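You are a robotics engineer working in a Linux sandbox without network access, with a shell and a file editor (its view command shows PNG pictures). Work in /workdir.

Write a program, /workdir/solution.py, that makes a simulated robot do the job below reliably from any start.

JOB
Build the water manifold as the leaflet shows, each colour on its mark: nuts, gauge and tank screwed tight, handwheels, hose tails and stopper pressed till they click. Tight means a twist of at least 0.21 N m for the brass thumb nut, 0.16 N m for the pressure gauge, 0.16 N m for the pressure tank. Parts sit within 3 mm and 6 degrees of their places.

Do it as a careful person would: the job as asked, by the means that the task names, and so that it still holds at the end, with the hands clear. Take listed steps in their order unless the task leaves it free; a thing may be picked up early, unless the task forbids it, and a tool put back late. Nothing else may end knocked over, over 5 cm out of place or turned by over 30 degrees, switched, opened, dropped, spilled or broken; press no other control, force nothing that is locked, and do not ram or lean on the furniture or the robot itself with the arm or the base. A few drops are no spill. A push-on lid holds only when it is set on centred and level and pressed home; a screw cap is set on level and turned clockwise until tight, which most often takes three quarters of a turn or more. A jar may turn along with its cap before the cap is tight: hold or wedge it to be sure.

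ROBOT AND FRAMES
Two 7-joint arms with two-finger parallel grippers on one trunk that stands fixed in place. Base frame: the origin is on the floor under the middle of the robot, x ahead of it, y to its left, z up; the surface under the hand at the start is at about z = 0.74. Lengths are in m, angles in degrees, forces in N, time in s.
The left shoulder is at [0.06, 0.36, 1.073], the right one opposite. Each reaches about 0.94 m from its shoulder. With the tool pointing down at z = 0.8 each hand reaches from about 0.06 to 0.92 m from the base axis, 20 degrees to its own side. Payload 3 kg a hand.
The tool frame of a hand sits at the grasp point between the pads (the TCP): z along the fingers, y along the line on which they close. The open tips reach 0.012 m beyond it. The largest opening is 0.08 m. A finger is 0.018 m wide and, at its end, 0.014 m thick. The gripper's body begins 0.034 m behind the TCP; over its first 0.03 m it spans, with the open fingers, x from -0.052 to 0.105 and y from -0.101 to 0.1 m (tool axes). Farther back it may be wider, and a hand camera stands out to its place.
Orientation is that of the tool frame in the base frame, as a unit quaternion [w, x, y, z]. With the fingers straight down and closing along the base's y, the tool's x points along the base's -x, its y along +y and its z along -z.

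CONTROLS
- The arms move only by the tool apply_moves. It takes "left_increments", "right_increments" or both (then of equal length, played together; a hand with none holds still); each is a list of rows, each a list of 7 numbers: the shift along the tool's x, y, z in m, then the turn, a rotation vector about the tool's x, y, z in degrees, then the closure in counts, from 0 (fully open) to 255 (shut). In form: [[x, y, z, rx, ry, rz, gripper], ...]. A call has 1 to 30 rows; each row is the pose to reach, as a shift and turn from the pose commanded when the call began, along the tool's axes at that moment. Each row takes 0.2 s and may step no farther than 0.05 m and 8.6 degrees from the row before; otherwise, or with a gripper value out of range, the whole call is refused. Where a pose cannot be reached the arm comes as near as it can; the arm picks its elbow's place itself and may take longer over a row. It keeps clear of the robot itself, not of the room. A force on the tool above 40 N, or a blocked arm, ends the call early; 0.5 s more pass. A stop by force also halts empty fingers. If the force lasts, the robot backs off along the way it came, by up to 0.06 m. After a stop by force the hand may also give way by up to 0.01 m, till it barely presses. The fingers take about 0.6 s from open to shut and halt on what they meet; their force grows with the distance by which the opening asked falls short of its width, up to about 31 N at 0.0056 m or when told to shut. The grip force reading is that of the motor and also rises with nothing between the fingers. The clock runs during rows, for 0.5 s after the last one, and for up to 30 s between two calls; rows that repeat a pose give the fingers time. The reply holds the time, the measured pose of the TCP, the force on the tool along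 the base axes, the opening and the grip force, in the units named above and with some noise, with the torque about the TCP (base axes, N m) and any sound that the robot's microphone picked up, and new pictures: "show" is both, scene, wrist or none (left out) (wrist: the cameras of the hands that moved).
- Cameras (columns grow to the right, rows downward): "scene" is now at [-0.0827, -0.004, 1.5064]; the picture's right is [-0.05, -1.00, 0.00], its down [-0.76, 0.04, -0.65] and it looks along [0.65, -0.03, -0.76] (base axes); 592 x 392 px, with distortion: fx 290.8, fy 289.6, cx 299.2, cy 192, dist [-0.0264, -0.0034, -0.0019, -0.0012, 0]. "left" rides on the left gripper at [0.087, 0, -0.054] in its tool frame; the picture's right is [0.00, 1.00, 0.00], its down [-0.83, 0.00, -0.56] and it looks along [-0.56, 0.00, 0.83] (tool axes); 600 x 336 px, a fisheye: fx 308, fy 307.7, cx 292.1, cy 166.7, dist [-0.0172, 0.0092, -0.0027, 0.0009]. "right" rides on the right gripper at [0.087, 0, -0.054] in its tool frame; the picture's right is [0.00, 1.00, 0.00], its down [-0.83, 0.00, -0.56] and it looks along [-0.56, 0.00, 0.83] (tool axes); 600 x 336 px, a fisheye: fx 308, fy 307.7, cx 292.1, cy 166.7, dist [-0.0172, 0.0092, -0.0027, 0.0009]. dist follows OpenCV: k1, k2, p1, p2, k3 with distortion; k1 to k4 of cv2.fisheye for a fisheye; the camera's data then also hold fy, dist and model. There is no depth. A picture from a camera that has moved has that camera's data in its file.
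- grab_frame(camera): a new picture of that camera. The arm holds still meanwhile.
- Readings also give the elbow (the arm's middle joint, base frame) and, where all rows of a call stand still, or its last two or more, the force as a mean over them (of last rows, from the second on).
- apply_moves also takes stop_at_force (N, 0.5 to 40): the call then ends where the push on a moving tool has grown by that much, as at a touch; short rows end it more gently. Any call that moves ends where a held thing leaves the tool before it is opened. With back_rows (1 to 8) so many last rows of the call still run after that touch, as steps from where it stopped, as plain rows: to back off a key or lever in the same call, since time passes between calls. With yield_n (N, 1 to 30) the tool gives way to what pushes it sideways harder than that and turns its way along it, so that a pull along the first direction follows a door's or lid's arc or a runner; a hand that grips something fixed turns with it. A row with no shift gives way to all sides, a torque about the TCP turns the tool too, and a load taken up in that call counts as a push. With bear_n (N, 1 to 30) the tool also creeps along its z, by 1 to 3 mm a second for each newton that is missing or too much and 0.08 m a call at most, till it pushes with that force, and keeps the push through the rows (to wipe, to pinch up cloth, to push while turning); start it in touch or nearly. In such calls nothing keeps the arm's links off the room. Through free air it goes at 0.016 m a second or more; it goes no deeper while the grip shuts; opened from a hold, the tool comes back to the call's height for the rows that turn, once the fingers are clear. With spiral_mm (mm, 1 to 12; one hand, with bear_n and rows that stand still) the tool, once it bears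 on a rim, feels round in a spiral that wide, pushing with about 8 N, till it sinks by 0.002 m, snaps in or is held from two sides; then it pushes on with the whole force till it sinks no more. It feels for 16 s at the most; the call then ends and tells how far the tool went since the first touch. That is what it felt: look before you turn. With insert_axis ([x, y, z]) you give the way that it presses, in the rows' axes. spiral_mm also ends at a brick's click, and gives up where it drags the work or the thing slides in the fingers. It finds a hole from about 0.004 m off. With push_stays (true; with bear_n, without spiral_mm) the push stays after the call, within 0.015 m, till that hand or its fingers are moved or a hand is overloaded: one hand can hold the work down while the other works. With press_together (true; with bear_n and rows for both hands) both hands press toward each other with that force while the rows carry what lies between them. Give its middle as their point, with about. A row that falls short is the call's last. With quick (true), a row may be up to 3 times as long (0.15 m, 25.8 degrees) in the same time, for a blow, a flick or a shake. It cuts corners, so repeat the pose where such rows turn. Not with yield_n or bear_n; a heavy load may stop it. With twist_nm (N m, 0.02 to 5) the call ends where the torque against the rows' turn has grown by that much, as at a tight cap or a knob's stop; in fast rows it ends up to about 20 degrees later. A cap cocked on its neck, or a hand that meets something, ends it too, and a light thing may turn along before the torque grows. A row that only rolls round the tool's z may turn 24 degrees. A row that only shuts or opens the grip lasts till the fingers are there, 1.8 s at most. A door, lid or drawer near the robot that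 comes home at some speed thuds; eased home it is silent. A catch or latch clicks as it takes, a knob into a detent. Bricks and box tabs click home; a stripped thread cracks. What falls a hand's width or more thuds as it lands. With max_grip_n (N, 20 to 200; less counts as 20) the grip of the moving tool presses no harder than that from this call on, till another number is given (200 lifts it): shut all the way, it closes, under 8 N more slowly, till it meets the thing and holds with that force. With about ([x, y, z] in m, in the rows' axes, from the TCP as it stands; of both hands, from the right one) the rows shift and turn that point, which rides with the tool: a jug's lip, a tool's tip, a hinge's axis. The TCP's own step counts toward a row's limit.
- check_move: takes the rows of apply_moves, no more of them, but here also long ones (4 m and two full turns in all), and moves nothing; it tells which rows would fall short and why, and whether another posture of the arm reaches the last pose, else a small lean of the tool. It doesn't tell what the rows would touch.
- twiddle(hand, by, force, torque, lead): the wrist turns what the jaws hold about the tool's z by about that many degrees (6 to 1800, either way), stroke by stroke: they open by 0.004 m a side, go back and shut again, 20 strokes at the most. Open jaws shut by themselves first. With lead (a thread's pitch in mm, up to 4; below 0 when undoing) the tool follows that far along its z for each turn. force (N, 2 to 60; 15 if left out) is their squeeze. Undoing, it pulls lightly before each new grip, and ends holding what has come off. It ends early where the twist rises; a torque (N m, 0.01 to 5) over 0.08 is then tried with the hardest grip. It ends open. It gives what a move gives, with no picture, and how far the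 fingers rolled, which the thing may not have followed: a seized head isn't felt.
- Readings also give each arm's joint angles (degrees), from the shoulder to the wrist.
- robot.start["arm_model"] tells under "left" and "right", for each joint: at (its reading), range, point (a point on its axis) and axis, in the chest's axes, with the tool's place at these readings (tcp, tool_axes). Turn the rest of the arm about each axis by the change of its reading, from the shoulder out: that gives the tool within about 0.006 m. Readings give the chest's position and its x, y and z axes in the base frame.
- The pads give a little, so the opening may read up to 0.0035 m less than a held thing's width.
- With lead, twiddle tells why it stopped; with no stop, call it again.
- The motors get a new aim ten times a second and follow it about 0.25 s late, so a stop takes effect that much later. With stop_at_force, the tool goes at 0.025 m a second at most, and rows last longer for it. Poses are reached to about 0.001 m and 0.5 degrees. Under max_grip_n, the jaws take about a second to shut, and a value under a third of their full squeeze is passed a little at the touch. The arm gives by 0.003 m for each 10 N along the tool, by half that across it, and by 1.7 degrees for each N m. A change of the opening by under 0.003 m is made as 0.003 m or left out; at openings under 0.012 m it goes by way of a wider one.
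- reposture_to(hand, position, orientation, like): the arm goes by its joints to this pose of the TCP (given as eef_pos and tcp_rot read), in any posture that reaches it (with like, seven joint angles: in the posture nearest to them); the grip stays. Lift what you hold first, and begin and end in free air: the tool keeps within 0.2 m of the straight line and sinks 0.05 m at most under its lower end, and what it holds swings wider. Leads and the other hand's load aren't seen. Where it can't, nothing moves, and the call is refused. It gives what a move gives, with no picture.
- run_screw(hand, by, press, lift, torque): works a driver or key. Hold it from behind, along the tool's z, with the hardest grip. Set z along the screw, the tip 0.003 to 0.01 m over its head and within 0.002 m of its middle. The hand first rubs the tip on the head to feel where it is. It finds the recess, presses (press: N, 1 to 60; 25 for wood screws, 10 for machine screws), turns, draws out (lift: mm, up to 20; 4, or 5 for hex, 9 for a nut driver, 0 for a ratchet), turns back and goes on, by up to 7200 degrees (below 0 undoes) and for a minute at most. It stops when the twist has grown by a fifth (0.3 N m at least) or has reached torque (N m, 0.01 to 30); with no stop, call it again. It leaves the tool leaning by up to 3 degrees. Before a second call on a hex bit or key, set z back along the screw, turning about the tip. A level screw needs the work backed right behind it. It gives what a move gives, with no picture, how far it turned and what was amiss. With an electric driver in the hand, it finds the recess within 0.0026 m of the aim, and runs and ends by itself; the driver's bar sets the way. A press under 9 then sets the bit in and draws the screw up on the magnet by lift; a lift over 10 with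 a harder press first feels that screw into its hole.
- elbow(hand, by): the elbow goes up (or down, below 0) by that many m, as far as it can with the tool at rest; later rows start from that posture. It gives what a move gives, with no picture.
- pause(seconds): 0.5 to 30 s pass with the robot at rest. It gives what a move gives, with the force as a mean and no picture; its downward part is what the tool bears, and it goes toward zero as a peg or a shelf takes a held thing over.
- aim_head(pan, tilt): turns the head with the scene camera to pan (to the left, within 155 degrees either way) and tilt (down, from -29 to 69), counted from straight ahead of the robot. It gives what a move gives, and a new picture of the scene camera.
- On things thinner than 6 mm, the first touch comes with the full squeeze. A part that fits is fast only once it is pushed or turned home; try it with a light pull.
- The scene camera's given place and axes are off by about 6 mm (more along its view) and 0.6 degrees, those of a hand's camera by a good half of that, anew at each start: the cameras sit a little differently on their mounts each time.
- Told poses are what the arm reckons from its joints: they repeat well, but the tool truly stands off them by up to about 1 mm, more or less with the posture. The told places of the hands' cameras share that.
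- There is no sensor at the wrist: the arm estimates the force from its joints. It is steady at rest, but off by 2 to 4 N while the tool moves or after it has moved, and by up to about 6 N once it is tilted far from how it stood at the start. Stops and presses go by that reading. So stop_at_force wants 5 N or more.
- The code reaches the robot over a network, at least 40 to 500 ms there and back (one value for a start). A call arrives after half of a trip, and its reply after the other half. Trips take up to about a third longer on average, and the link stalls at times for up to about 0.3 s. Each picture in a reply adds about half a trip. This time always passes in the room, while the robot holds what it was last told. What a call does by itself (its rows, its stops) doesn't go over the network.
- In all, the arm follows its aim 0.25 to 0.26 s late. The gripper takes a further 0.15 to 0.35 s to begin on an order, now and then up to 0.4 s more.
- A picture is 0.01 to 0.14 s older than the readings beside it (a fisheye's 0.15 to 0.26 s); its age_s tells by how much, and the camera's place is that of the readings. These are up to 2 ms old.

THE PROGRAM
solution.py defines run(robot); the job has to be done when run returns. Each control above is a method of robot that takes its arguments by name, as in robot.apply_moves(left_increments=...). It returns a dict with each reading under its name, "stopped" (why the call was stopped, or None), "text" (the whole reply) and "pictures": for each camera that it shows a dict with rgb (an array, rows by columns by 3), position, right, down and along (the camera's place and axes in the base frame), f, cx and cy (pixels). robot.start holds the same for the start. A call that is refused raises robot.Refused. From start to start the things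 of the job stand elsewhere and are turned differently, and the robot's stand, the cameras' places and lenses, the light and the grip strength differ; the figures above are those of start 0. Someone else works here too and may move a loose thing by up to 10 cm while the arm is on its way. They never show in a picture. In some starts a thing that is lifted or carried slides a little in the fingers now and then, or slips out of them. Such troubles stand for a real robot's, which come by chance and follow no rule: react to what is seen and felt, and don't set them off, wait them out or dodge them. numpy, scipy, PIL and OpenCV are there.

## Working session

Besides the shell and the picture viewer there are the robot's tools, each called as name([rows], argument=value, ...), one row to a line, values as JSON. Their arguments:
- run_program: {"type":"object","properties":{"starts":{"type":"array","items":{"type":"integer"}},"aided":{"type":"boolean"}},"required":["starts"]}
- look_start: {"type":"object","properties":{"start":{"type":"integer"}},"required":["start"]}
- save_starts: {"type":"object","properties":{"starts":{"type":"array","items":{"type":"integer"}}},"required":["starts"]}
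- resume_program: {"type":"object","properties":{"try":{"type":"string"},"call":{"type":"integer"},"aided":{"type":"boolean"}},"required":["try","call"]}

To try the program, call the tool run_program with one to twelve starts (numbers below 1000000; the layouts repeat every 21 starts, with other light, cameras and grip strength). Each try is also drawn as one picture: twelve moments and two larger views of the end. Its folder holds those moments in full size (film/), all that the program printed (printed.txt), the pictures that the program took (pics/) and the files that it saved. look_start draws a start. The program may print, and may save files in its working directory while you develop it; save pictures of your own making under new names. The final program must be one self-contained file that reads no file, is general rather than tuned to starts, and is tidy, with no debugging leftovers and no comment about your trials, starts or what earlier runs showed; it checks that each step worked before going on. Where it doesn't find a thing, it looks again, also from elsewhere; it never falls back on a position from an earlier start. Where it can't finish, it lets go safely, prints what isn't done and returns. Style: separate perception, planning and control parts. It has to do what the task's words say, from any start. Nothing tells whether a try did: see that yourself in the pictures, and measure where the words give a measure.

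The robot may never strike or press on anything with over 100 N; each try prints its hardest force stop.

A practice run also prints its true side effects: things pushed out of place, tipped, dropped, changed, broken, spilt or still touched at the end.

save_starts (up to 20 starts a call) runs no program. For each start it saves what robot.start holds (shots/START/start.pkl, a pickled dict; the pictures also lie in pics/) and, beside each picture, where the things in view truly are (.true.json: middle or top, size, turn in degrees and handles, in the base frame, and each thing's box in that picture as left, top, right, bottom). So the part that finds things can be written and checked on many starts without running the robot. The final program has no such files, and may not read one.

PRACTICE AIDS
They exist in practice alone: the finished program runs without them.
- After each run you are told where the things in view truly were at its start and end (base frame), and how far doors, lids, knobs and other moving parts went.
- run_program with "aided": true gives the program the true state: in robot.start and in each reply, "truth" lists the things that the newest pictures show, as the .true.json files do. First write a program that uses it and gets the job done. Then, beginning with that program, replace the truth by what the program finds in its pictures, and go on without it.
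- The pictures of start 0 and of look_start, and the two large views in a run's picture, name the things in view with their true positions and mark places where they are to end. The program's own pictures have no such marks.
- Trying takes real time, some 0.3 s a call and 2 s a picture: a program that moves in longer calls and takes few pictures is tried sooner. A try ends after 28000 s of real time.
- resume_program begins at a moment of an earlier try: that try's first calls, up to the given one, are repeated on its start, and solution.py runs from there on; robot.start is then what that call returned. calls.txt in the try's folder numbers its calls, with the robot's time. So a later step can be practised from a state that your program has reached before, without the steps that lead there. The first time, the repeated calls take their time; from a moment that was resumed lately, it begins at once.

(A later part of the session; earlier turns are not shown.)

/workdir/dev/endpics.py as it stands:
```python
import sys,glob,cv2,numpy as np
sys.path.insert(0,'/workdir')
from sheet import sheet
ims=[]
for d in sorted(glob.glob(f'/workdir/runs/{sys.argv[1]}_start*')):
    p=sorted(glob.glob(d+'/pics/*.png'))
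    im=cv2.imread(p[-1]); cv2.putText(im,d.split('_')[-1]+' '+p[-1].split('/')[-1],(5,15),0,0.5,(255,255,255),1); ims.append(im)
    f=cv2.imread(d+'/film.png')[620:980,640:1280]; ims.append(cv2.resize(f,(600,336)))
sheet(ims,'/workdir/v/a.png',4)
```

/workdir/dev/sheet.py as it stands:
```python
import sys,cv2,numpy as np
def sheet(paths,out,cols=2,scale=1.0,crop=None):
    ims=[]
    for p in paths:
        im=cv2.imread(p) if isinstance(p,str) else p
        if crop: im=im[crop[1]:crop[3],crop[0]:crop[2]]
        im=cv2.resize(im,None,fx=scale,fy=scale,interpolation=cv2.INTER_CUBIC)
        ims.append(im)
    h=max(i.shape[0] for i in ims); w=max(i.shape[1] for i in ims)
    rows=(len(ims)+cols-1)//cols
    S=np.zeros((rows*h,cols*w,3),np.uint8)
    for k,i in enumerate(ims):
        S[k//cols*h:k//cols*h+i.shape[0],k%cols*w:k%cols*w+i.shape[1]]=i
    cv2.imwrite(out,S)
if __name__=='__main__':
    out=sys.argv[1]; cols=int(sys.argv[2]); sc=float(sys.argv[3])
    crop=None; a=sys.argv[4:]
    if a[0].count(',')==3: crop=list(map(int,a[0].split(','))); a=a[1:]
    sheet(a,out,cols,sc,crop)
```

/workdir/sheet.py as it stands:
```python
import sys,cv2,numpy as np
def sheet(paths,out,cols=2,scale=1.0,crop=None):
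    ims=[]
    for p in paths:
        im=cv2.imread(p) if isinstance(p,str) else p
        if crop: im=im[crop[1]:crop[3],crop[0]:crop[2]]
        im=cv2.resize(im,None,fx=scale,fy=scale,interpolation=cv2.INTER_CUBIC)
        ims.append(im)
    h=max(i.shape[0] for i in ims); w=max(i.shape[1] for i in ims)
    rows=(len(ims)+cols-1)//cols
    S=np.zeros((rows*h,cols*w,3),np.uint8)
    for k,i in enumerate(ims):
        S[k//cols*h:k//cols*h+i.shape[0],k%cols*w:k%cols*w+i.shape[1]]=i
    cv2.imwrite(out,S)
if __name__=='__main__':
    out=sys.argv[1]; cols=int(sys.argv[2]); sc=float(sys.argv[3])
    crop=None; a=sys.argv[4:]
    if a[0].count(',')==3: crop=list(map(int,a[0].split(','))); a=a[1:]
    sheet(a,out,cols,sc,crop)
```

run_program(starts=[251,255,300,301,302,303,304,305,306,307])

```text
start 251: the program ran to its end; ended at 1354 s after 603 calls; force stops 0; side effects: none; picture: runs/040_start251/film.png
truly, at the start (base frame, m): manifold block middle [0.505, -0.11, 0.789], turned -90.0 degrees; valve cartridge middle [0.422, -0.518, 0.779], turned 48.0 degrees; valve cartridge middle [0.48, -0.332, 0.779], turned -103.0 degrees; valve cartridge middle [0.622, 0.247, 0.779], turned -156.0 degrees; valve cartridge middle [0.31, 0.23, 0.77], turned 88.0 degrees; keeper plate middle [0.375, -0.11, 0.759], turned -90.0 degrees; valve handwheel middle [0.42, -0.425, 0.756], turned 143.0 degrees; hose tail middle [0.36, -0.412, 0.759], turned -37.0 degrees; valve handwheel middle [0.574, -0.467, 0.756], turned 88.0 degrees; hose tail middle [0.482, -0.548, 0.751], turned -142.0 degrees; valve handwheel middle [0.308, 0.121, 0.748], turned -136.0 degrees; hose tail middle [0.444, 0.249, 0.76], turned -13.0 degrees; valve handwheel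 middle [0.309, 0.008, 0.751], turned 143.0 degrees; blanking stopper middle [0.348, 0.072, 0.758], turned 82.0 degrees; brass thumb nut middle [0.53, 0.32, 0.75], turned 63.0 degrees; brass thumb nut middle [0.665, -0.507, 0.75], turned -47.0 degrees
truly, at the end (base frame, m): manifold block middle [0.506, -0.11, 0.789], turned -90.0 degrees; valve cartridge middle [0.478, -0.083, 0.805], turned 99.0 degrees; valve cartridge middle [0.478, -0.032, 0.805], turned -75.0 degrees; valve cartridge middle [0.478, -0.135, 0.805], turned 179.0 degrees; valve cartridge middle [0.478, -0.187, 0.805], turned -3.0 degrees; keeper plate middle [0.477, -0.109, 0.809], turned -90.0 degrees; valve handwheel middle [0.478, -0.032, 0.835], turned -151.0 degrees; hose tail middle [0.538, -0.084, 0.806], turned -154.0 degrees; valve handwheel middle [0.478, -0.083, 0.835], turned 64.0 degrees; hose tail middle [0.538, -0.032, 0.806], turned -80.0 degrees; valve handwheel middle [0.478, -0.135, 0.835], turned -170.0 degrees; hose tail middle [0.538, -0.136, 0.806], turned 159.0 degrees; valve handwheel middle [0.478, -0.187, 0.835], turned -148.0 degrees; blanking stopper middle [0.538, -0.188, 0.794], turned 141.0 degrees; brass thumb nut middle [0.478, 0.024, 0.82], turned -7.0 degrees; brass thumb nut middle [0.478, -0.244, 0.82], turned -10.0 degrees
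The blue cartridge at -78 mm along the block is on its seat.
The blue cartridge at -26 mm along the block is on its seat.
The red cartridge at +26 mm along the block is on its seat.
The red cartridge at +78 mm along the block is on its seat.
The keeper plate at +0 mm along the block is on its seat.
Setback: the thumb nut slipped out of the hand.
The thumb nut at -134 mm along the block is tight.
The thumb nut at +134 mm along the block is tight.
The blue hose tail at -78 mm along the block is clicked home.
The blue hose tail at -26 mm along the block is clicked home.
The red hose tail at +26 mm along the block is clicked home.
The blanking stopper at +78 mm along the block is clicked home.
The blue handwheel at -78 mm along the block is clicked home.
The blue handwheel at -26 mm along the block is clicked home.
The red handwheel at +26 mm along the block is clicked home.
The red handwheel at +78 mm along the block is clicked home.
The pressure gauge at -134 mm along the block is tight.
The pressure tank at +134 mm along the block is tight.
The manifold is built.

start 255: the program ran to its end; ended at 1216 s after 558 calls; force stops 1, the hardest at 40 N; side effects: none; picture: runs/040_start255/film.png
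truly, at the start (base frame, m): manifold block middle [0.455, 0.04, 0.789], turned -90.0 degrees; valve cartridge middle [0.448, -0.427, 0.756], turned -18.0 degrees; valve cartridge middle [0.48, -0.239, 0.779], turned 171.0 degrees; valve cartridge middle [0.323, 0.43, 0.779], turned 35.0 degrees; valve cartridge middle [0.495, 0.355, 0.779], turned -74.0 degrees; keeper plate middle [0.325, 0.04, 0.759], turned -90.0 degrees; valve handwheel middle [0.423, -0.205, 0.756], turned 28.0 degrees; hose tail middle [0.4, -0.399, 0.751], turned -168.0 degrees; valve handwheel middle [0.384, -0.306, 0.756], turned -52.0 degrees; hose tail middle [0.324, -0.153, 0.759], turned -144.0 degrees; valve handwheel middle [0.26, 0.274, 0.751], turned 84.0 degrees; hose tail middle [0.452, 0.454, 0.759], turned -108.0 degrees; valve handwheel middle [0.322, 0.246, 0.756], turned 83.0 degrees; blanking stopper middle [0.31, 0.319, 0.758], turned 135.0 degrees; brass thumb nut middle [0.598, 0.454, 0.757], turned 75.0 degrees; brass thumb nut middle [0.532, -0.349, 0.757], turned -57.0 degrees
truly, at the end (base frame, m): manifold block middle [0.45, 0.038, 0.789], turned -90.0 degrees; valve cartridge middle [0.422, 0.064, 0.805], turned 51.0 degrees; valve cartridge middle [0.423, 0.116, 0.805], turned -171.0 degrees; valve cartridge middle [0.423, 0.012, 0.805], turned -126.0 degrees; keeper plate middle [0.423, 0.038, 0.809], turned -89.0 degrees; valve handwheel middle [0.422, 0.064, 0.835], turned 32.0 degrees; hose tail middle [0.482, 0.116, 0.806], turned 174.0 degrees; valve handwheel middle [0.423, 0.116, 0.835], turned -22.0 degrees; hose tail middle [0.482, 0.064, 0.806], turned -145.0 degrees; valve handwheel middle [0.423, -0.04, 0.835], turned -6.0 degrees; hose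 tail middle [0.483, 0.012, 0.806], turned 170.0 degrees; valve handwheel middle [0.423, 0.012, 0.835], turned 58.0 degrees; blanking stopper middle [0.483, -0.04, 0.794], turned -161.0 degrees; brass thumb nut middle [0.422, 0.172, 0.82], turned -45.0 degrees; brass thumb nut middle [0.423, -0.096, 0.82], turned -5.0 degrees; pressure gauge middle [0.482, 0.172, 0.812], turned 63.0 degrees
The blue cartridge at -78 mm along the block is on its seat.
The blue cartridge at -26 mm along the block is on its seat.
The red cartridge at +26 mm along the block is on its seat.
The red cartridge at +78 mm along the block is on its seat.
The keeper plate at +0 mm along the block is on its seat.
The thumb nut at -134 mm along the block is tight.
The thumb nut at +134 mm along the block is tight.
The blue hose tail at -78 mm along the block is clicked home.
The blue hose tail at -26 mm along the block is clicked home.
The red hose tail at +26 mm along the block is clicked home.
The blanking stopper at +78 mm along the block is clicked home.
The blue handwheel at -78 mm along the block is clicked home.
The blue handwheel at -26 mm along the block is clicked home.
The red handwheel at +26 mm along the block is clicked home.
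The red handwheel at +78 mm along the block is clicked home.
The pressure gauge at -134 mm along the block is tight.
The pressure tank at +134 mm along the block is tight.
The manifold is built.

start 300: the program ran to its end; ended at 1387 s after 584 calls; force stops 1, the hardest at 40 N; side effects: none; picture: runs/040_start300/film.png
truly, at the start (base frame, m): manifold block middle [0.624, -0.086, 0.789], turned 83.0 degrees; valve cartridge middle [0.733, -0.466, 0.779], turned -117.0 degrees; valve cartridge middle [0.412, -0.513, 0.77], turned -180.0 degrees; valve cartridge middle [0.613, 0.36, 0.756], turned -121.0 degrees; valve cartridge middle [0.442, 0.251, 0.779], turned -164.0 degrees; keeper plate middle [0.475, -0.11, 0.759], turned -90.0 degrees; valve handwheel middle [0.467, -0.467, 0.756], turned -26.0 degrees; hose tail middle [0.584, -0.504, 0.759], turned 89.0 degrees; valve handwheel middle [0.514, -0.323, 0.756], turned -112.0 degrees; hose tail middle [0.439, -0.289, 0.76], turned 35.0 degrees; valve handwheel middle [0.522, 0.187, 0.756], turned -113.0 degrees; hose tail middle [0.612, 0.142, 0.78], turned 16.0 degrees; valve handwheel middle [0.529, 0.27, 0.756], turned 132.0 degrees; blanking stopper middle [0.648, 0.233, 0.758], turned 146.0 degrees; brass thumb nut middle [0.726, 0.213, 0.757], turned 26.0 degrees; brass thumb nut middle [0.732, -0.538, 0.752], turned 69.0 degrees
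truly, at the end (base frame, m): manifold block middle [0.62, -0.086, 0.789], turned 83.0 degrees; valve cartridge middle [0.639, -0.167, 0.805], turned -115.0 degrees; valve cartridge middle [0.645, -0.116, 0.805], turned -131.0 degrees; valve cartridge middle [0.657, -0.012, 0.805], turned 138.0 degrees; valve cartridge middle [0.651, -0.063, 0.805], turned -151.0 degrees; keeper plate middle [0.648, -0.088, 0.809], turned -97.0 degrees; valve handwheel middle [0.645, -0.116, 0.835], turned 68.0 degrees; hose tail middle [0.585, -0.108, 0.806], turned -174.0 degrees; valve handwheel middle [0.639, -0.167, 0.835], turned -56.0 degrees; hose tail middle [0.579, -0.16, 0.806], turned -145.0 degrees; valve handwheel middle [0.651, -0.063, 0.835], turned -125.0 degrees; hose tail middle [0.592, -0.056, 0.806], turned -4.0 degrees; valve handwheel middle [0.657, -0.012, 0.835], turned 110.0 degrees; blanking stopper middle [0.598, -0.005, 0.794], turned 131.0 degrees; brass thumb nut middle [0.631, -0.223, 0.82], turned 42.0 degrees; brass thumb nut middle [0.664, 0.043, 0.82], turned 23.0 degrees
The blue cartridge at -78 mm along the block is on its seat.
The blue cartridge at -26 mm along the block is on its seat.
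The red cartridge at +26 mm along the block is on its seat.
The red cartridge at +78 mm along the block is on its seat.
The keeper plate at +0 mm along the block is on its seat.
The thumb nut at -134 mm along the block is tight.
Setback: the thumb nut slipped out of the hand.
The thumb nut at +134 mm along the block is tight.
The blue hose tail at -78 mm along the block is clicked home.
The blue hose tail at -26 mm along the block is clicked home.
The red hose tail at +26 mm along the block is clicked home.
The blanking stopper at +78 mm along the block is clicked home.
The blue handwheel at -78 mm along the block is clicked home.
The blue handwheel at -26 mm along the block is clicked home.
The red handwheel at +26 mm along the block is clicked home.
The red handwheel at +78 mm along the block is clicked home.
The pressure gauge at -134 mm along the block is tight.
Setback: the arm did not get to its pose.
The pressure tank at +134 mm along the block is tight.
The manifold is built.

start 301: the program ran to its end; ended at 1362 s after 563 calls; force stops 0; side effects: none; picture: runs/040_start301/film.png
truly, at the start (base frame, m): manifold block middle [0.605, -0.06, 0.789], turned -90.0 degrees; valve cartridge middle [0.508, -0.519, 0.756], turned -40.0 degrees; valve cartridge middle [0.769, -0.415, 0.77], turned -76.0 degrees; valve cartridge middle [0.427, 0.35, 0.779], turned -131.0 degrees; valve cartridge middle [0.591, 0.243, 0.779], turned 118.0 degrees; keeper plate middle [0.475, -0.06, 0.759], turned -90.0 degrees; valve handwheel middle [0.658, -0.437, 0.756], turned -74.0 degrees; hose tail middle [0.475, -0.411, 0.759], turned -99.0 degrees; valve handwheel middle [0.419, -0.335, 0.754], turned 172.0 degrees; hose tail middle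 [0.434, -0.434, 0.759], turned -108.0 degrees; valve handwheel middle [0.418, 0.063, 0.753], turned -50.0 degrees; hose tail middle [0.399, 0.106, 0.75], turned -134.0 degrees; valve handwheel middle [0.511, 0.195, 0.756], turned 14.0 degrees; blanking stopper middle [0.68, 0.344, 0.758], turned 111.0 degrees; brass thumb nut middle [0.581, 0.372, 0.75], turned -149.0 degrees; brass thumb nut middle [0.697, -0.49, 0.75], turned -99.0 degrees
truly, at the end (base frame, m): manifold block middle [0.602, -0.058, 0.789], turned -90.0 degrees; valve cartridge middle [0.574, -0.032, 0.805], turned 64.0 degrees; valve cartridge middle [0.574, 0.02, 0.805], turned -43.0 degrees; valve cartridge middle [0.575, -0.136, 0.805], turned -173.0 degrees; valve cartridge middle [0.574, -0.085, 0.805], turned 85.0 degrees; keeper plate middle [0.575, -0.058, 0.809], turned -90.0 degrees; valve handwheel middle [0.574, 0.02, 0.835], turned 18.0 degrees; hose tail middle [0.634, 0.02, 0.806], turned -177.0 degrees; valve handwheel middle [0.574, -0.032, 0.835], turned -38.0 degrees; hose tail middle [0.634, -0.032, 0.806], turned -153.0 degrees; valve handwheel middle [0.575, -0.136, 0.835], turned 54.0 degrees; hose tail middle [0.635, -0.084, 0.806], turned 51.0 degrees; valve handwheel middle [0.574, -0.085, 0.835], turned -5.0 degrees; blanking stopper middle [0.635, -0.136, 0.794], turned 126.0 degrees; brass thumb nut middle [0.574, 0.076, 0.82], turned 147.0 degrees; brass thumb nut middle [0.575, -0.192, 0.82], turned 2.0 degrees
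The blue cartridge at -78 mm along the block is on its seat.
The blue cartridge at -26 mm along the block is on its seat.
The red cartridge at +26 mm along the block is on its seat.
The red cartridge at +78 mm along the block is on its seat.
The keeper plate at +0 mm along the block is on its seat.
The thumb nut at -134 mm along the block is tight.
The thumb nut at +134 mm along the block is tight.
The blue hose tail at -78 mm along the block is clicked home.
The blue hose tail at -26 mm along the block is clicked home.
The red hose tail at +26 mm along the block is clicked home.
The blanking stopper at +78 mm along the block is clicked home.
The blue handwheel at -78 mm along the block is clicked home.
The blue handwheel at -26 mm along the block is clicked home.
The red handwheel at +26 mm along the block is clicked home.
The red handwheel at +78 mm along the block is clicked home.
The pressure gauge at -134 mm along the block is tight.
The pressure tank at +134 mm along the block is tight.
The manifold is built.

start 302: the program ran to its end; ended at 1413 s after 627 calls; force stops 0; side effects: none; picture: runs/040_start302/film.png
truly, at the start (base frame, m): manifold block middle [0.455, -0.01, 0.789], turned -90.0 degrees; valve cartridge middle [0.357, -0.372, 0.779], turned -179.0 degrees; valve cartridge middle [0.296, -0.319, 0.779], turned -128.0 degrees; valve cartridge middle [0.564, 0.369, 0.779], turned -73.0 degrees; valve cartridge middle [0.603, 0.316, 0.779], turned -46.0 degrees; keeper plate middle [0.325, -0.01, 0.759], turned -90.0 degrees; valve handwheel middle [0.395, -0.231, 0.756], turned 5.0 degrees; hose tail middle [0.376, -0.426, 0.759], turned -75.0 degrees; valve handwheel middle [0.609, -0.433, 0.753], turned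 -5.0 degrees; hose tail middle [0.458, -0.45, 0.75], turned -91.0 degrees; valve handwheel middle [0.419, 0.298, 0.756], turned 133.0 degrees; hose tail middle [0.337, 0.254, 0.759], turned 176.0 degrees; valve handwheel middle [0.351, 0.418, 0.753], turned 23.0 degrees; blanking stopper middle [0.305, 0.352, 0.758], turned 179.0 degrees; brass thumb nut middle [0.432, 0.376, 0.757], turned -1.0 degrees; brass thumb nut middle [0.533, -0.398, 0.757], turned 42.0 degrees
truly, at the end (base frame, m): manifold block middle [0.45, -0.011, 0.789], turned -89.0 degrees; valve cartridge middle [0.422, 0.015, 0.805], turned 88.0 degrees; valve cartridge middle [0.422, 0.067, 0.805], turned 120.0 degrees; keeper plate middle [0.422, -0.011, 0.809], turned -89.0 degrees; valve handwheel middle [0.422, 0.067, 0.835], turned 16.0 degrees; hose tail middle [0.482, 0.067, 0.806], turned -176.0 degrees; valve handwheel middle [0.422, 0.015, 0.835], turned 125.0 degrees; hose tail middle [0.482, 0.015, 0.806], turned -36.0 degrees; valve handwheel middle [0.423, -0.037, 0.835], turned 90.0 degrees; hose tail middle [0.483, -0.037, 0.806], turned 169.0 degrees; valve handwheel middle [0.424, -0.09, 0.835], turned -128.0 degrees; blanking stopper middle [0.483, -0.089, 0.794], turned -144.0 degrees; brass thumb nut middle [0.421, 0.123, 0.82], turned -111.0 degrees; brass thumb nut middle [0.424, -0.145, 0.82], turned 82.0 degrees; pressure gauge middle [0.481, 0.123, 0.812], turned 82.0 degrees; pressure tank middle [0.484, -0.145, 0.843], turned -175.0 degrees
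The blue cartridge at -78 mm along the block is on its seat.
The blue cartridge at -26 mm along the block is on its seat.
The red cartridge at +26 mm along the block is on its seat.
The red cartridge at +78 mm along the block is on its seat.
The keeper plate at +0 mm along the block is on its seat.
The thumb nut at -134 mm along the block is tight.
The thumb nut at +134 mm along the block is tight.
The blue hose tail at -78 mm along the block is clicked home.
The blue hose tail at -26 mm along the block is clicked home.
The red hose tail at +26 mm along the block is clicked home.
The blanking stopper at +78 mm along the block is clicked home.
The blue handwheel at -78 mm along the block is clicked home.
The blue handwheel at -26 mm along the block is clicked home.
The red handwheel at +26 mm along the block is clicked home.
The red handwheel at +78 mm along the block is clicked home.
The pressure gauge at -134 mm along the block is tight.
The pressure tank at +134 mm along the block is tight.
The manifold is built.

start 303: the program ran to its end; ended at 1621 s after 662 calls; force stops 0; side effects: none; picture: runs/040_start303/film.png
truly, at the start (base frame, m): manifold block middle [0.612, -0.177, 0.789], turned -89.0 degrees; valve cartridge middle [0.589, -0.501, 0.779], turned -106.0 degrees; valve cartridge middle [0.502, -0.592, 0.779], turned -138.0 degrees; valve cartridge middle [0.638, 0.098, 0.779], turned 106.0 degrees; valve cartridge middle [0.493, 0.145, 0.779], turned -176.0 degrees; keeper plate middle [0.482, -0.178, 0.759], turned -89.0 degrees; valve handwheel middle [0.445, -0.504, 0.756], turned -122.0 degrees; hose tail middle [0.465, -0.363, 0.759], turned -15.0 degrees; valve handwheel middle [0.754, -0.531, 0.756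], turned 110.0 degrees; hose tail middle [0.644, -0.566, 0.759], turned -40.0 degrees; valve handwheel middle [0.74, 0.173, 0.756], turned -107.0 degrees; hose tail middle [0.573, 0.062, 0.759], turned 148.0 degrees; valve handwheel middle [0.765, 0.232, 0.753], turned -157.0 degrees; blanking stopper middle [0.715, 0.288, 0.749], turned -128.0 degrees; brass thumb nut middle [0.544, 0.273, 0.748], turned -53.0 degrees; brass thumb nut middle [0.572, -0.592, 0.757], turned 168.0 degrees
truly, at the end (base frame, m): manifold block middle [0.614, -0.179, 0.789], turned -90.0 degrees; valve cartridge middle [0.586, -0.101, 0.805], turned -68.0 degrees; valve cartridge middle [0.586, -0.154, 0.805], turned -84.0 degrees; keeper plate middle [0.586, -0.18, 0.809], turned -90.0 degrees; valve handwheel middle [0.586, -0.154, 0.835], turned -69.0 degrees; hose tail middle [0.646, -0.101, 0.806], turned 179.0 degrees; valve handwheel middle [0.586, -0.101, 0.835], turned 151.0 degrees; hose tail middle [0.646, -0.153, 0.806], turned -159.0 degrees; valve handwheel middle [0.586, -0.205, 0.835], turned -153.0 degrees; hose tail middle [0.646, -0.205, 0.806], turned 129.0 degrees; valve handwheel middle [0.586, -0.257, 0.835], turned -75.0 degrees; blanking stopper middle [0.646, -0.257, 0.794], turned -114.0 degrees; brass thumb nut middle [0.586, -0.045, 0.82], turned -158.0 degrees; brass thumb nut middle [0.587, -0.313, 0.82], turned 118.0 degrees; pressure gauge middle [0.646, -0.045, 0.812], turned -88.0 degrees; pressure tank middle [0.647, -0.313, 0.843], turned -42.0 degrees
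The blue cartridge at -78 mm along the block is on its seat.
The blue cartridge at -26 mm along the block is on its seat.
Setback: the red cartridge slipped out of the hand.
The red cartridge at +26 mm along the block is on its seat.
Setback: the red cartridge slipped out of the hand.
The red cartridge at +78 mm along the block is on its seat.
The keeper plate at +0 mm along the block is on its seat.
The thumb nut at -134 mm along the block is tight.
The thumb nut at +134 mm along the block is tight.
The blue hose tail at -78 mm along the block is clicked home.
The blue hose tail at -26 mm along the block is clicked home.
The red hose tail at +26 mm along the block is clicked home.
Setback: the blanking stopper slipped out of the hand.
The blanking stopper at +78 mm along the block is clicked home.
The blue handwheel at -78 mm along the block is clicked home.
The blue handwheel at -26 mm along the block is clicked home.
The red handwheel at +26 mm along the block is clicked home.
The red handwheel at +78 mm along the block is clicked home.
The pressure gauge at -134 mm along the block is tight.
The pressure tank at +134 mm along the block is tight.
The manifold is built.

start 304: the program ran to its end; ended at 1304 s after 613 calls; force stops 0; side effects: none; picture: runs/040_start304/film.png
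truly, at the start (base frame, m): manifold block middle [0.555, -0.06, 0.789], turned -90.0 degrees; valve cartridge middle [0.641, -0.523, 0.755], turned -13.0 degrees; valve cartridge middle [0.413, -0.475, 0.779], turned 34.0 degrees; valve cartridge middle [0.518, 0.394, 0.756], turned -14.0 degrees; valve cartridge middle [0.584, 0.315, 0.779], turned 150.0 degrees; keeper plate middle [0.425, -0.06, 0.759], turned -90.0 degrees; valve handwheel middle [0.4, -0.257, 0.756], turned 47.0 degrees; hose tail middle [0.577, -0.345, 0.759], turned -112.0 degrees; valve handwheel middle [0.359, -0.129, 0.75], turned -8.0 degrees; hose tail middle [0.357, -0.338, 0.75], turned 173.0 degrees; valve handwheel middle [0.358, -0.008, 0.748], turned -12.0 degrees; hose tail middle [0.413, 0.32, 0.76], turned -59.0 degrees; valve handwheel middle [0.643, 0.33, 0.756], turned 156.0 degrees; blanking stopper middle [0.49, 0.198, 0.758], turned 152.0 degrees; brass thumb nut middle [0.394, 0.131, 0.757], turned 37.0 degrees; brass thumb nut middle [0.715, -0.478, 0.75], turned -48.0 degrees
truly, at the end (base frame, m): manifold block middle [0.548, -0.056, 0.789], turned -90.0 degrees; valve cartridge middle [0.519, -0.031, 0.805], turned 62.0 degrees; valve cartridge middle [0.52, 0.022, 0.805], turned 75.0 degrees; valve cartridge middle [0.52, -0.082, 0.805], turned 103.0 degrees; keeper plate middle [0.521, -0.056, 0.809], turned -90.0 degrees; valve handwheel middle [0.52, 0.022, 0.835], turned 94.0 degrees; hose tail middle [0.58, 0.022, 0.806], turned -163.0 degrees; valve handwheel middle [0.519, -0.031, 0.835], turned -49.0 degrees; hose tail middle [0.58, -0.03, 0.806], turned -36.0 degrees; valve handwheel middle [0.52, -0.082, 0.835], turned -59.0 degrees; hose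 tail middle [0.58, -0.083, 0.806], turned -174.0 degrees; valve handwheel middle [0.521, -0.134, 0.835], turned 122.0 degrees; blanking stopper middle [0.58, -0.134, 0.794], turned 133.0 degrees; brass thumb nut middle [0.519, 0.078, 0.82], turned 57.0 degrees; brass thumb nut middle [0.52, -0.19, 0.82], turned -85.0 degrees; pressure gauge middle [0.579, 0.078, 0.812], turned -28.0 degrees
The blue cartridge at -78 mm along the block is on its seat.
The blue cartridge at -26 mm along the block is on its seat.
The red cartridge at +26 mm along the block is on its seat.
Setback: the arm did not get to its pose.
Setback: the fingers missed the red cartridge.
The red cartridge at +78 mm along the block is on its seat.
The keeper plate at +0 mm along the block is on its seat.
The thumb nut at -134 mm along the block is tight.
The thumb nut at +134 mm along the block is tight.
The blue hose tail at -78 mm along the block is clicked home.
The blue hose tail at -26 mm along the block is clicked home.
The red hose tail at +26 mm along the block is on its seat.
The blanking stopper at +78 mm along the block is clicked home.
The blue handwheel at -78 mm along the block is clicked home.
The blue handwheel at -26 mm along the block is clicked home.
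The red handwheel at +26 mm along the block is clicked home.
The red handwheel at +78 mm along the block is clicked home.
The pressure gauge at -134 mm along the block is tight.
The pressure tank at +134 mm along the block is tight.
The manifold is built.

start 305: the program ran to its end; ended at 1282 s after 572 calls; force stops 1, the hardest at 40 N; side effects: none; picture: runs/040_start305/film.png
truly, at the start (base frame, m): manifold block middle [0.505, -0.11, 0.789], turned -90.0 degrees; valve cartridge middle [0.583, -0.513, 0.779], turned 73.0 degrees; valve cartridge middle [0.481, -0.503, 0.779], turned -154.0 degrees; valve cartridge middle [0.436, 0.132, 0.779], turned -14.0 degrees; valve cartridge middle [0.377, 0.307, 0.779], turned -37.0 degrees; keeper plate middle [0.375, -0.11, 0.759], turned -90.0 degrees; valve handwheel middle [0.309, -0.325, 0.75], turned 15.0 degrees; hose tail middle [0.538, -0.504, 0.759], turned 110.0 degrees; valve handwheel middle [0.422, -0.459, 0.756], turned 90.0 degrees; hose tail middle [0.399, -0.387, 0.759], turned 124.0 degrees; valve handwheel middle [0.438, 0.304, 0.756], turned -170.0 degrees; hose tail middle [0.523, 0.325, 0.752], turned 28.0 degrees; valve handwheel middle [0.569, 0.224, 0.756], turned -79.0 degrees; blanking stopper middle [0.621, 0.295, 0.758], turned 80.0 degrees; brass thumb nut middle [0.345, 0.245, 0.757], turned -47.0 degrees; brass thumb nut middle [0.362, -0.503, 0.757], turned -48.0 degrees
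truly, at the end (base frame, m): manifold block middle [0.499, -0.104, 0.789], turned -90.0 degrees; valve cartridge middle [0.472, -0.078, 0.805], turned 136.0 degrees; valve cartridge middle [0.471, -0.025, 0.805], turned -102.0 degrees; valve cartridge middle [0.471, -0.13, 0.805], turned -41.0 degrees; keeper plate middle [0.472, -0.104, 0.809], turned -90.0 degrees; valve handwheel middle [0.472, -0.078, 0.835], turned 117.0 degrees; hose tail middle [0.531, -0.078, 0.806], turned -146.0 degrees; valve handwheel middle [0.471, -0.025, 0.835], turned -154.0 degrees; hose tail middle [0.531, -0.026, 0.806], turned -159.0 degrees; valve handwheel middle [0.47, -0.181, 0.835], turned 141.0 degrees; hose tail middle [0.531, -0.13, 0.806], turned 147.0 degrees; valve handwheel middle [0.471, -0.13, 0.835], turned -107.0 degrees; blanking stopper middle [0.53, -0.182, 0.794], turned 151.0 degrees; brass thumb nut middle [0.47, -0.237, 0.82], turned -88.0 degrees; brass thumb nut middle [0.472, 0.031, 0.82], turned -37.0 degrees; pressure gauge middle [0.532, 0.03, 0.812], turned -89.0 degrees
The blue cartridge at -78 mm along the block is on its seat.
The blue cartridge at -26 mm along the block is on its seat.
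Setback: the red handwheel has moved.
The red cartridge at +26 mm along the block is on its seat.
The red cartridge at +78 mm along the block is on its seat.
The keeper plate at +0 mm along the block is on its seat.
The thumb nut at -134 mm along the block is tight.
The thumb nut at +134 mm along the block is tight.
The blue hose tail at -78 mm along the block is clicked home.
The blue hose tail at -26 mm along the block is clicked home.
The red hose tail at +26 mm along the block is clicked home.
The blanking stopper at +78 mm along the block is clicked home.
The blue handwheel at -78 mm along the block is clicked home.
Setback: the fingers missed the blue handwheel.
The blue handwheel at -26 mm along the block is clicked home.
The red handwheel at +26 mm along the block is clicked home.
The red handwheel at +78 mm along the block is clicked home.
The pressure gauge at -134 mm along the block is tight.
The pressure tank at +134 mm along the block is tight.
The manifold is built.

start 306: the program ran to its end; ended at 1187 s after 543 calls; force stops 0; side effects: none; picture: runs/040_start306/film.png
truly, at the start (base frame, m): manifold block middle [0.505, -0.01, 0.789], turned -90.0 degrees; valve cartridge middle [0.522, -0.407, 0.779], turned 25.0 degrees; valve cartridge middle [0.545, -0.309, 0.779], turned 147.0 degrees; valve cartridge middle [0.47, 0.366, 0.779], turned -66.0 degrees; valve cartridge middle [0.594, 0.312, 0.779], turned 97.0 degrees; keeper plate middle [0.375, -0.01, 0.759], turned -90.0 degrees; valve handwheel middle [0.316, -0.287, 0.752], turned -76.0 degrees; hose tail middle [0.36, -0.4, 0.759], turned 51.0 degrees; valve handwheel middle [0.441, -0.315, 0.756], turned 6.0 degrees; hose tail middle [0.422, -0.42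, 0.759], turned 28.0 degrees; valve handwheel middle [0.314, 0.086, 0.752], turned -132.0 degrees; hose tail middle [0.407, 0.249, 0.759], turned -48.0 degrees; valve handwheel middle [0.43, 0.421, 0.752], turned 91.0 degrees; blanking stopper middle [0.473, 0.251, 0.758], turned 175.0 degrees; brass thumb nut middle [0.52, 0.365, 0.757], turned -84.0 degrees; brass thumb nut middle [0.459, -0.242, 0.757], turned 92.0 degrees
truly, at the end (base frame, m): manifold block middle [0.501, -0.011, 0.789], turned -89.0 degrees; valve cartridge middle [0.472, 0.015, 0.805], turned 63.0 degrees; valve cartridge middle [0.472, 0.067, 0.805], turned -178.0 degrees; keeper plate middle [0.473, -0.012, 0.809], turned -89.0 degrees; valve handwheel middle [0.472, 0.015, 0.835], turned 33.0 degrees; hose tail middle [0.532, 0.067, 0.806], turned -141.0 degrees; valve handwheel middle [0.472, 0.067, 0.835], turned 105.0 degrees; hose tail middle [0.532, 0.015, 0.806], turned -171.0 degrees; valve handwheel middle [0.474, -0.038, 0.835], turned -27.0 degrees; hose tail middle [0.533, -0.037, 0.806], turned 171.0 degrees; valve handwheel middle [0.474, -0.089, 0.835], turned -42.0 degrees; blanking stopper middle [0.534, -0.089, 0.794], turned 126.0 degrees; brass thumb nut middle [0.471, 0.123, 0.82], turned 156.0 degrees; brass thumb nut middle [0.474, -0.145, 0.82], turned 103.0 degrees; pressure gauge middle [0.531, 0.123, 0.812], turned 135.0 degrees; pressure tank middle [0.534, -0.145, 0.843], turned 14.0 degrees
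The blue cartridge at -78 mm along the block is on its seat.
The blue cartridge at -26 mm along the block is on its seat.
The red cartridge at +26 mm along the block is on its seat.
The red cartridge at +78 mm along the block is on its seat.
The keeper plate at +0 mm along the block is on its seat.
The thumb nut at -134 mm along the block is tight.
The thumb nut at +134 mm along the block is tight.
The blue hose tail at -78 mm along the block is clicked home.
The blue hose tail at -26 mm along the block is clicked home.
The red hose tail at +26 mm along the block is clicked home.
The blanking stopper at +78 mm along the block is clicked home.
The blue handwheel at -78 mm along the block is clicked home.
The blue handwheel at -26 mm along the block is clicked home.
The red handwheel at +26 mm along the block is clicked home.
The red handwheel at +78 mm along the block is clicked home.
The pressure gauge at -134 mm along the block is tight.
The pressure tank at +134 mm along the block is tight.
The manifold is built.

start 307: the program ran to its end; ended at 1289 s after 542 calls; force stops 0; side effects: none; picture: runs/040_start307/film.png
truly, at the start (base frame, m): manifold block middle [0.597, -0.152, 0.789], turned 80.0 degrees; valve cartridge middle [0.464, -0.57, 0.779], turned 163.0 degrees; valve cartridge middle [0.552, -0.444, 0.779], turned -165.0 degrees; valve cartridge middle [0.404, 0.111, 0.779], turned -147.0 degrees; valve cartridge middle [0.688, 0.275, 0.77], turned 85.0 degrees; keeper plate middle [0.425, -0.16, 0.759], turned -90.0 degrees; valve handwheel middle [0.557, -0.535, 0.756], turned 66.0 degrees; hose tail middle [0.523, -0.489, 0.759], turned -174.0 degrees; valve handwheel middle [0.397, -0.359, 0.756], turned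 140.0 degrees; hose tail middle [0.381, -0.547, 0.759], turned -113.0 degrees; valve handwheel middle [0.361, -0.002, 0.751], turned -24.0 degrees; hose tail middle [0.487, 0.239, 0.76], turned -33.0 degrees; valve handwheel middle [0.411, 0.237, 0.756], turned -112.0 degrees; blanking stopper middle [0.71, 0.196, 0.754], turned 31.0 degrees; brass thumb nut middle [0.617, 0.159, 0.757], turned 106.0 degrees; brass thumb nut middle [0.61, -0.562, 0.757], turned -168.0 degrees
truly, at the end (base frame, m): manifold block middle [0.597, -0.149, 0.789], turned 80.0 degrees; valve cartridge middle [0.611, -0.231, 0.805], turned -162.0 degrees; valve cartridge middle [0.629, -0.129, 0.805], turned -126.0 degrees; keeper plate middle [0.625, -0.154, 0.809], turned -100.0 degrees; valve handwheel middle [0.611, -0.231, 0.835], turned 94.0 degrees; hose tail middle [0.561, -0.169, 0.806], turned 174.0 degrees; valve handwheel middle [0.621, -0.18, 0.835], turned -166.0 degrees; hose tail middle [0.552, -0.221, 0.806], turned 172.0 degrees; valve handwheel middle [0.638, -0.077, 0.835], turned 68.0 degrees; hose tail middle [0.57, -0.118, 0.806], turned 145.0 degrees; valve handwheel middle [0.629, -0.129, 0.835], turned -128.0 degrees; blanking stopper middle [0.58, -0.067, 0.794], turned 117.0 degrees; brass thumb nut middle [0.649, -0.022, 0.82], turned 76.0 degrees; brass thumb nut middle [0.601, -0.286, 0.82], turned -99.0 degrees; pressure gauge middle [0.542, -0.276, 0.812], turned -91.0 degrees; pressure tank middle [0.589, -0.012, 0.843], turned -155.0 degrees
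The blue cartridge at -78 mm along the block is on its seat.
The blue cartridge at -26 mm along the block is on its seat.
The red cartridge at +26 mm along the block is on its seat.
The red cartridge at +78 mm along the block is on its seat.
The keeper plate at +0 mm along the block is on its seat.
The thumb nut at -134 mm along the block is tight.
The thumb nut at +134 mm along the block is tight.
The blue hose tail at -78 mm along the block is clicked home.
The blue hose tail at -26 mm along the block is clicked home.
The red hose tail at +26 mm along the block is clicked home.
The blanking stopper at +78 mm along the block is clicked home.
The blue handwheel at -78 mm along the block is clicked home.
The blue handwheel at -26 mm along the block is clicked home.
The red handwheel at +26 mm along the block is clicked home.
The red handwheel at +78 mm along the block is clicked home.
The pressure gauge at -134 mm along the block is tight.
The pressure tank at +134 mm along the block is tight.
The manifold is built.
```

```bash
cd /workdir && cmp solution.py dev/release_v37.py && cmp solution.py runs/040_start307/solution.py && python3 dev/endpics.py 040
```

```text
(no output)
```

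View /workdir/v/a.png

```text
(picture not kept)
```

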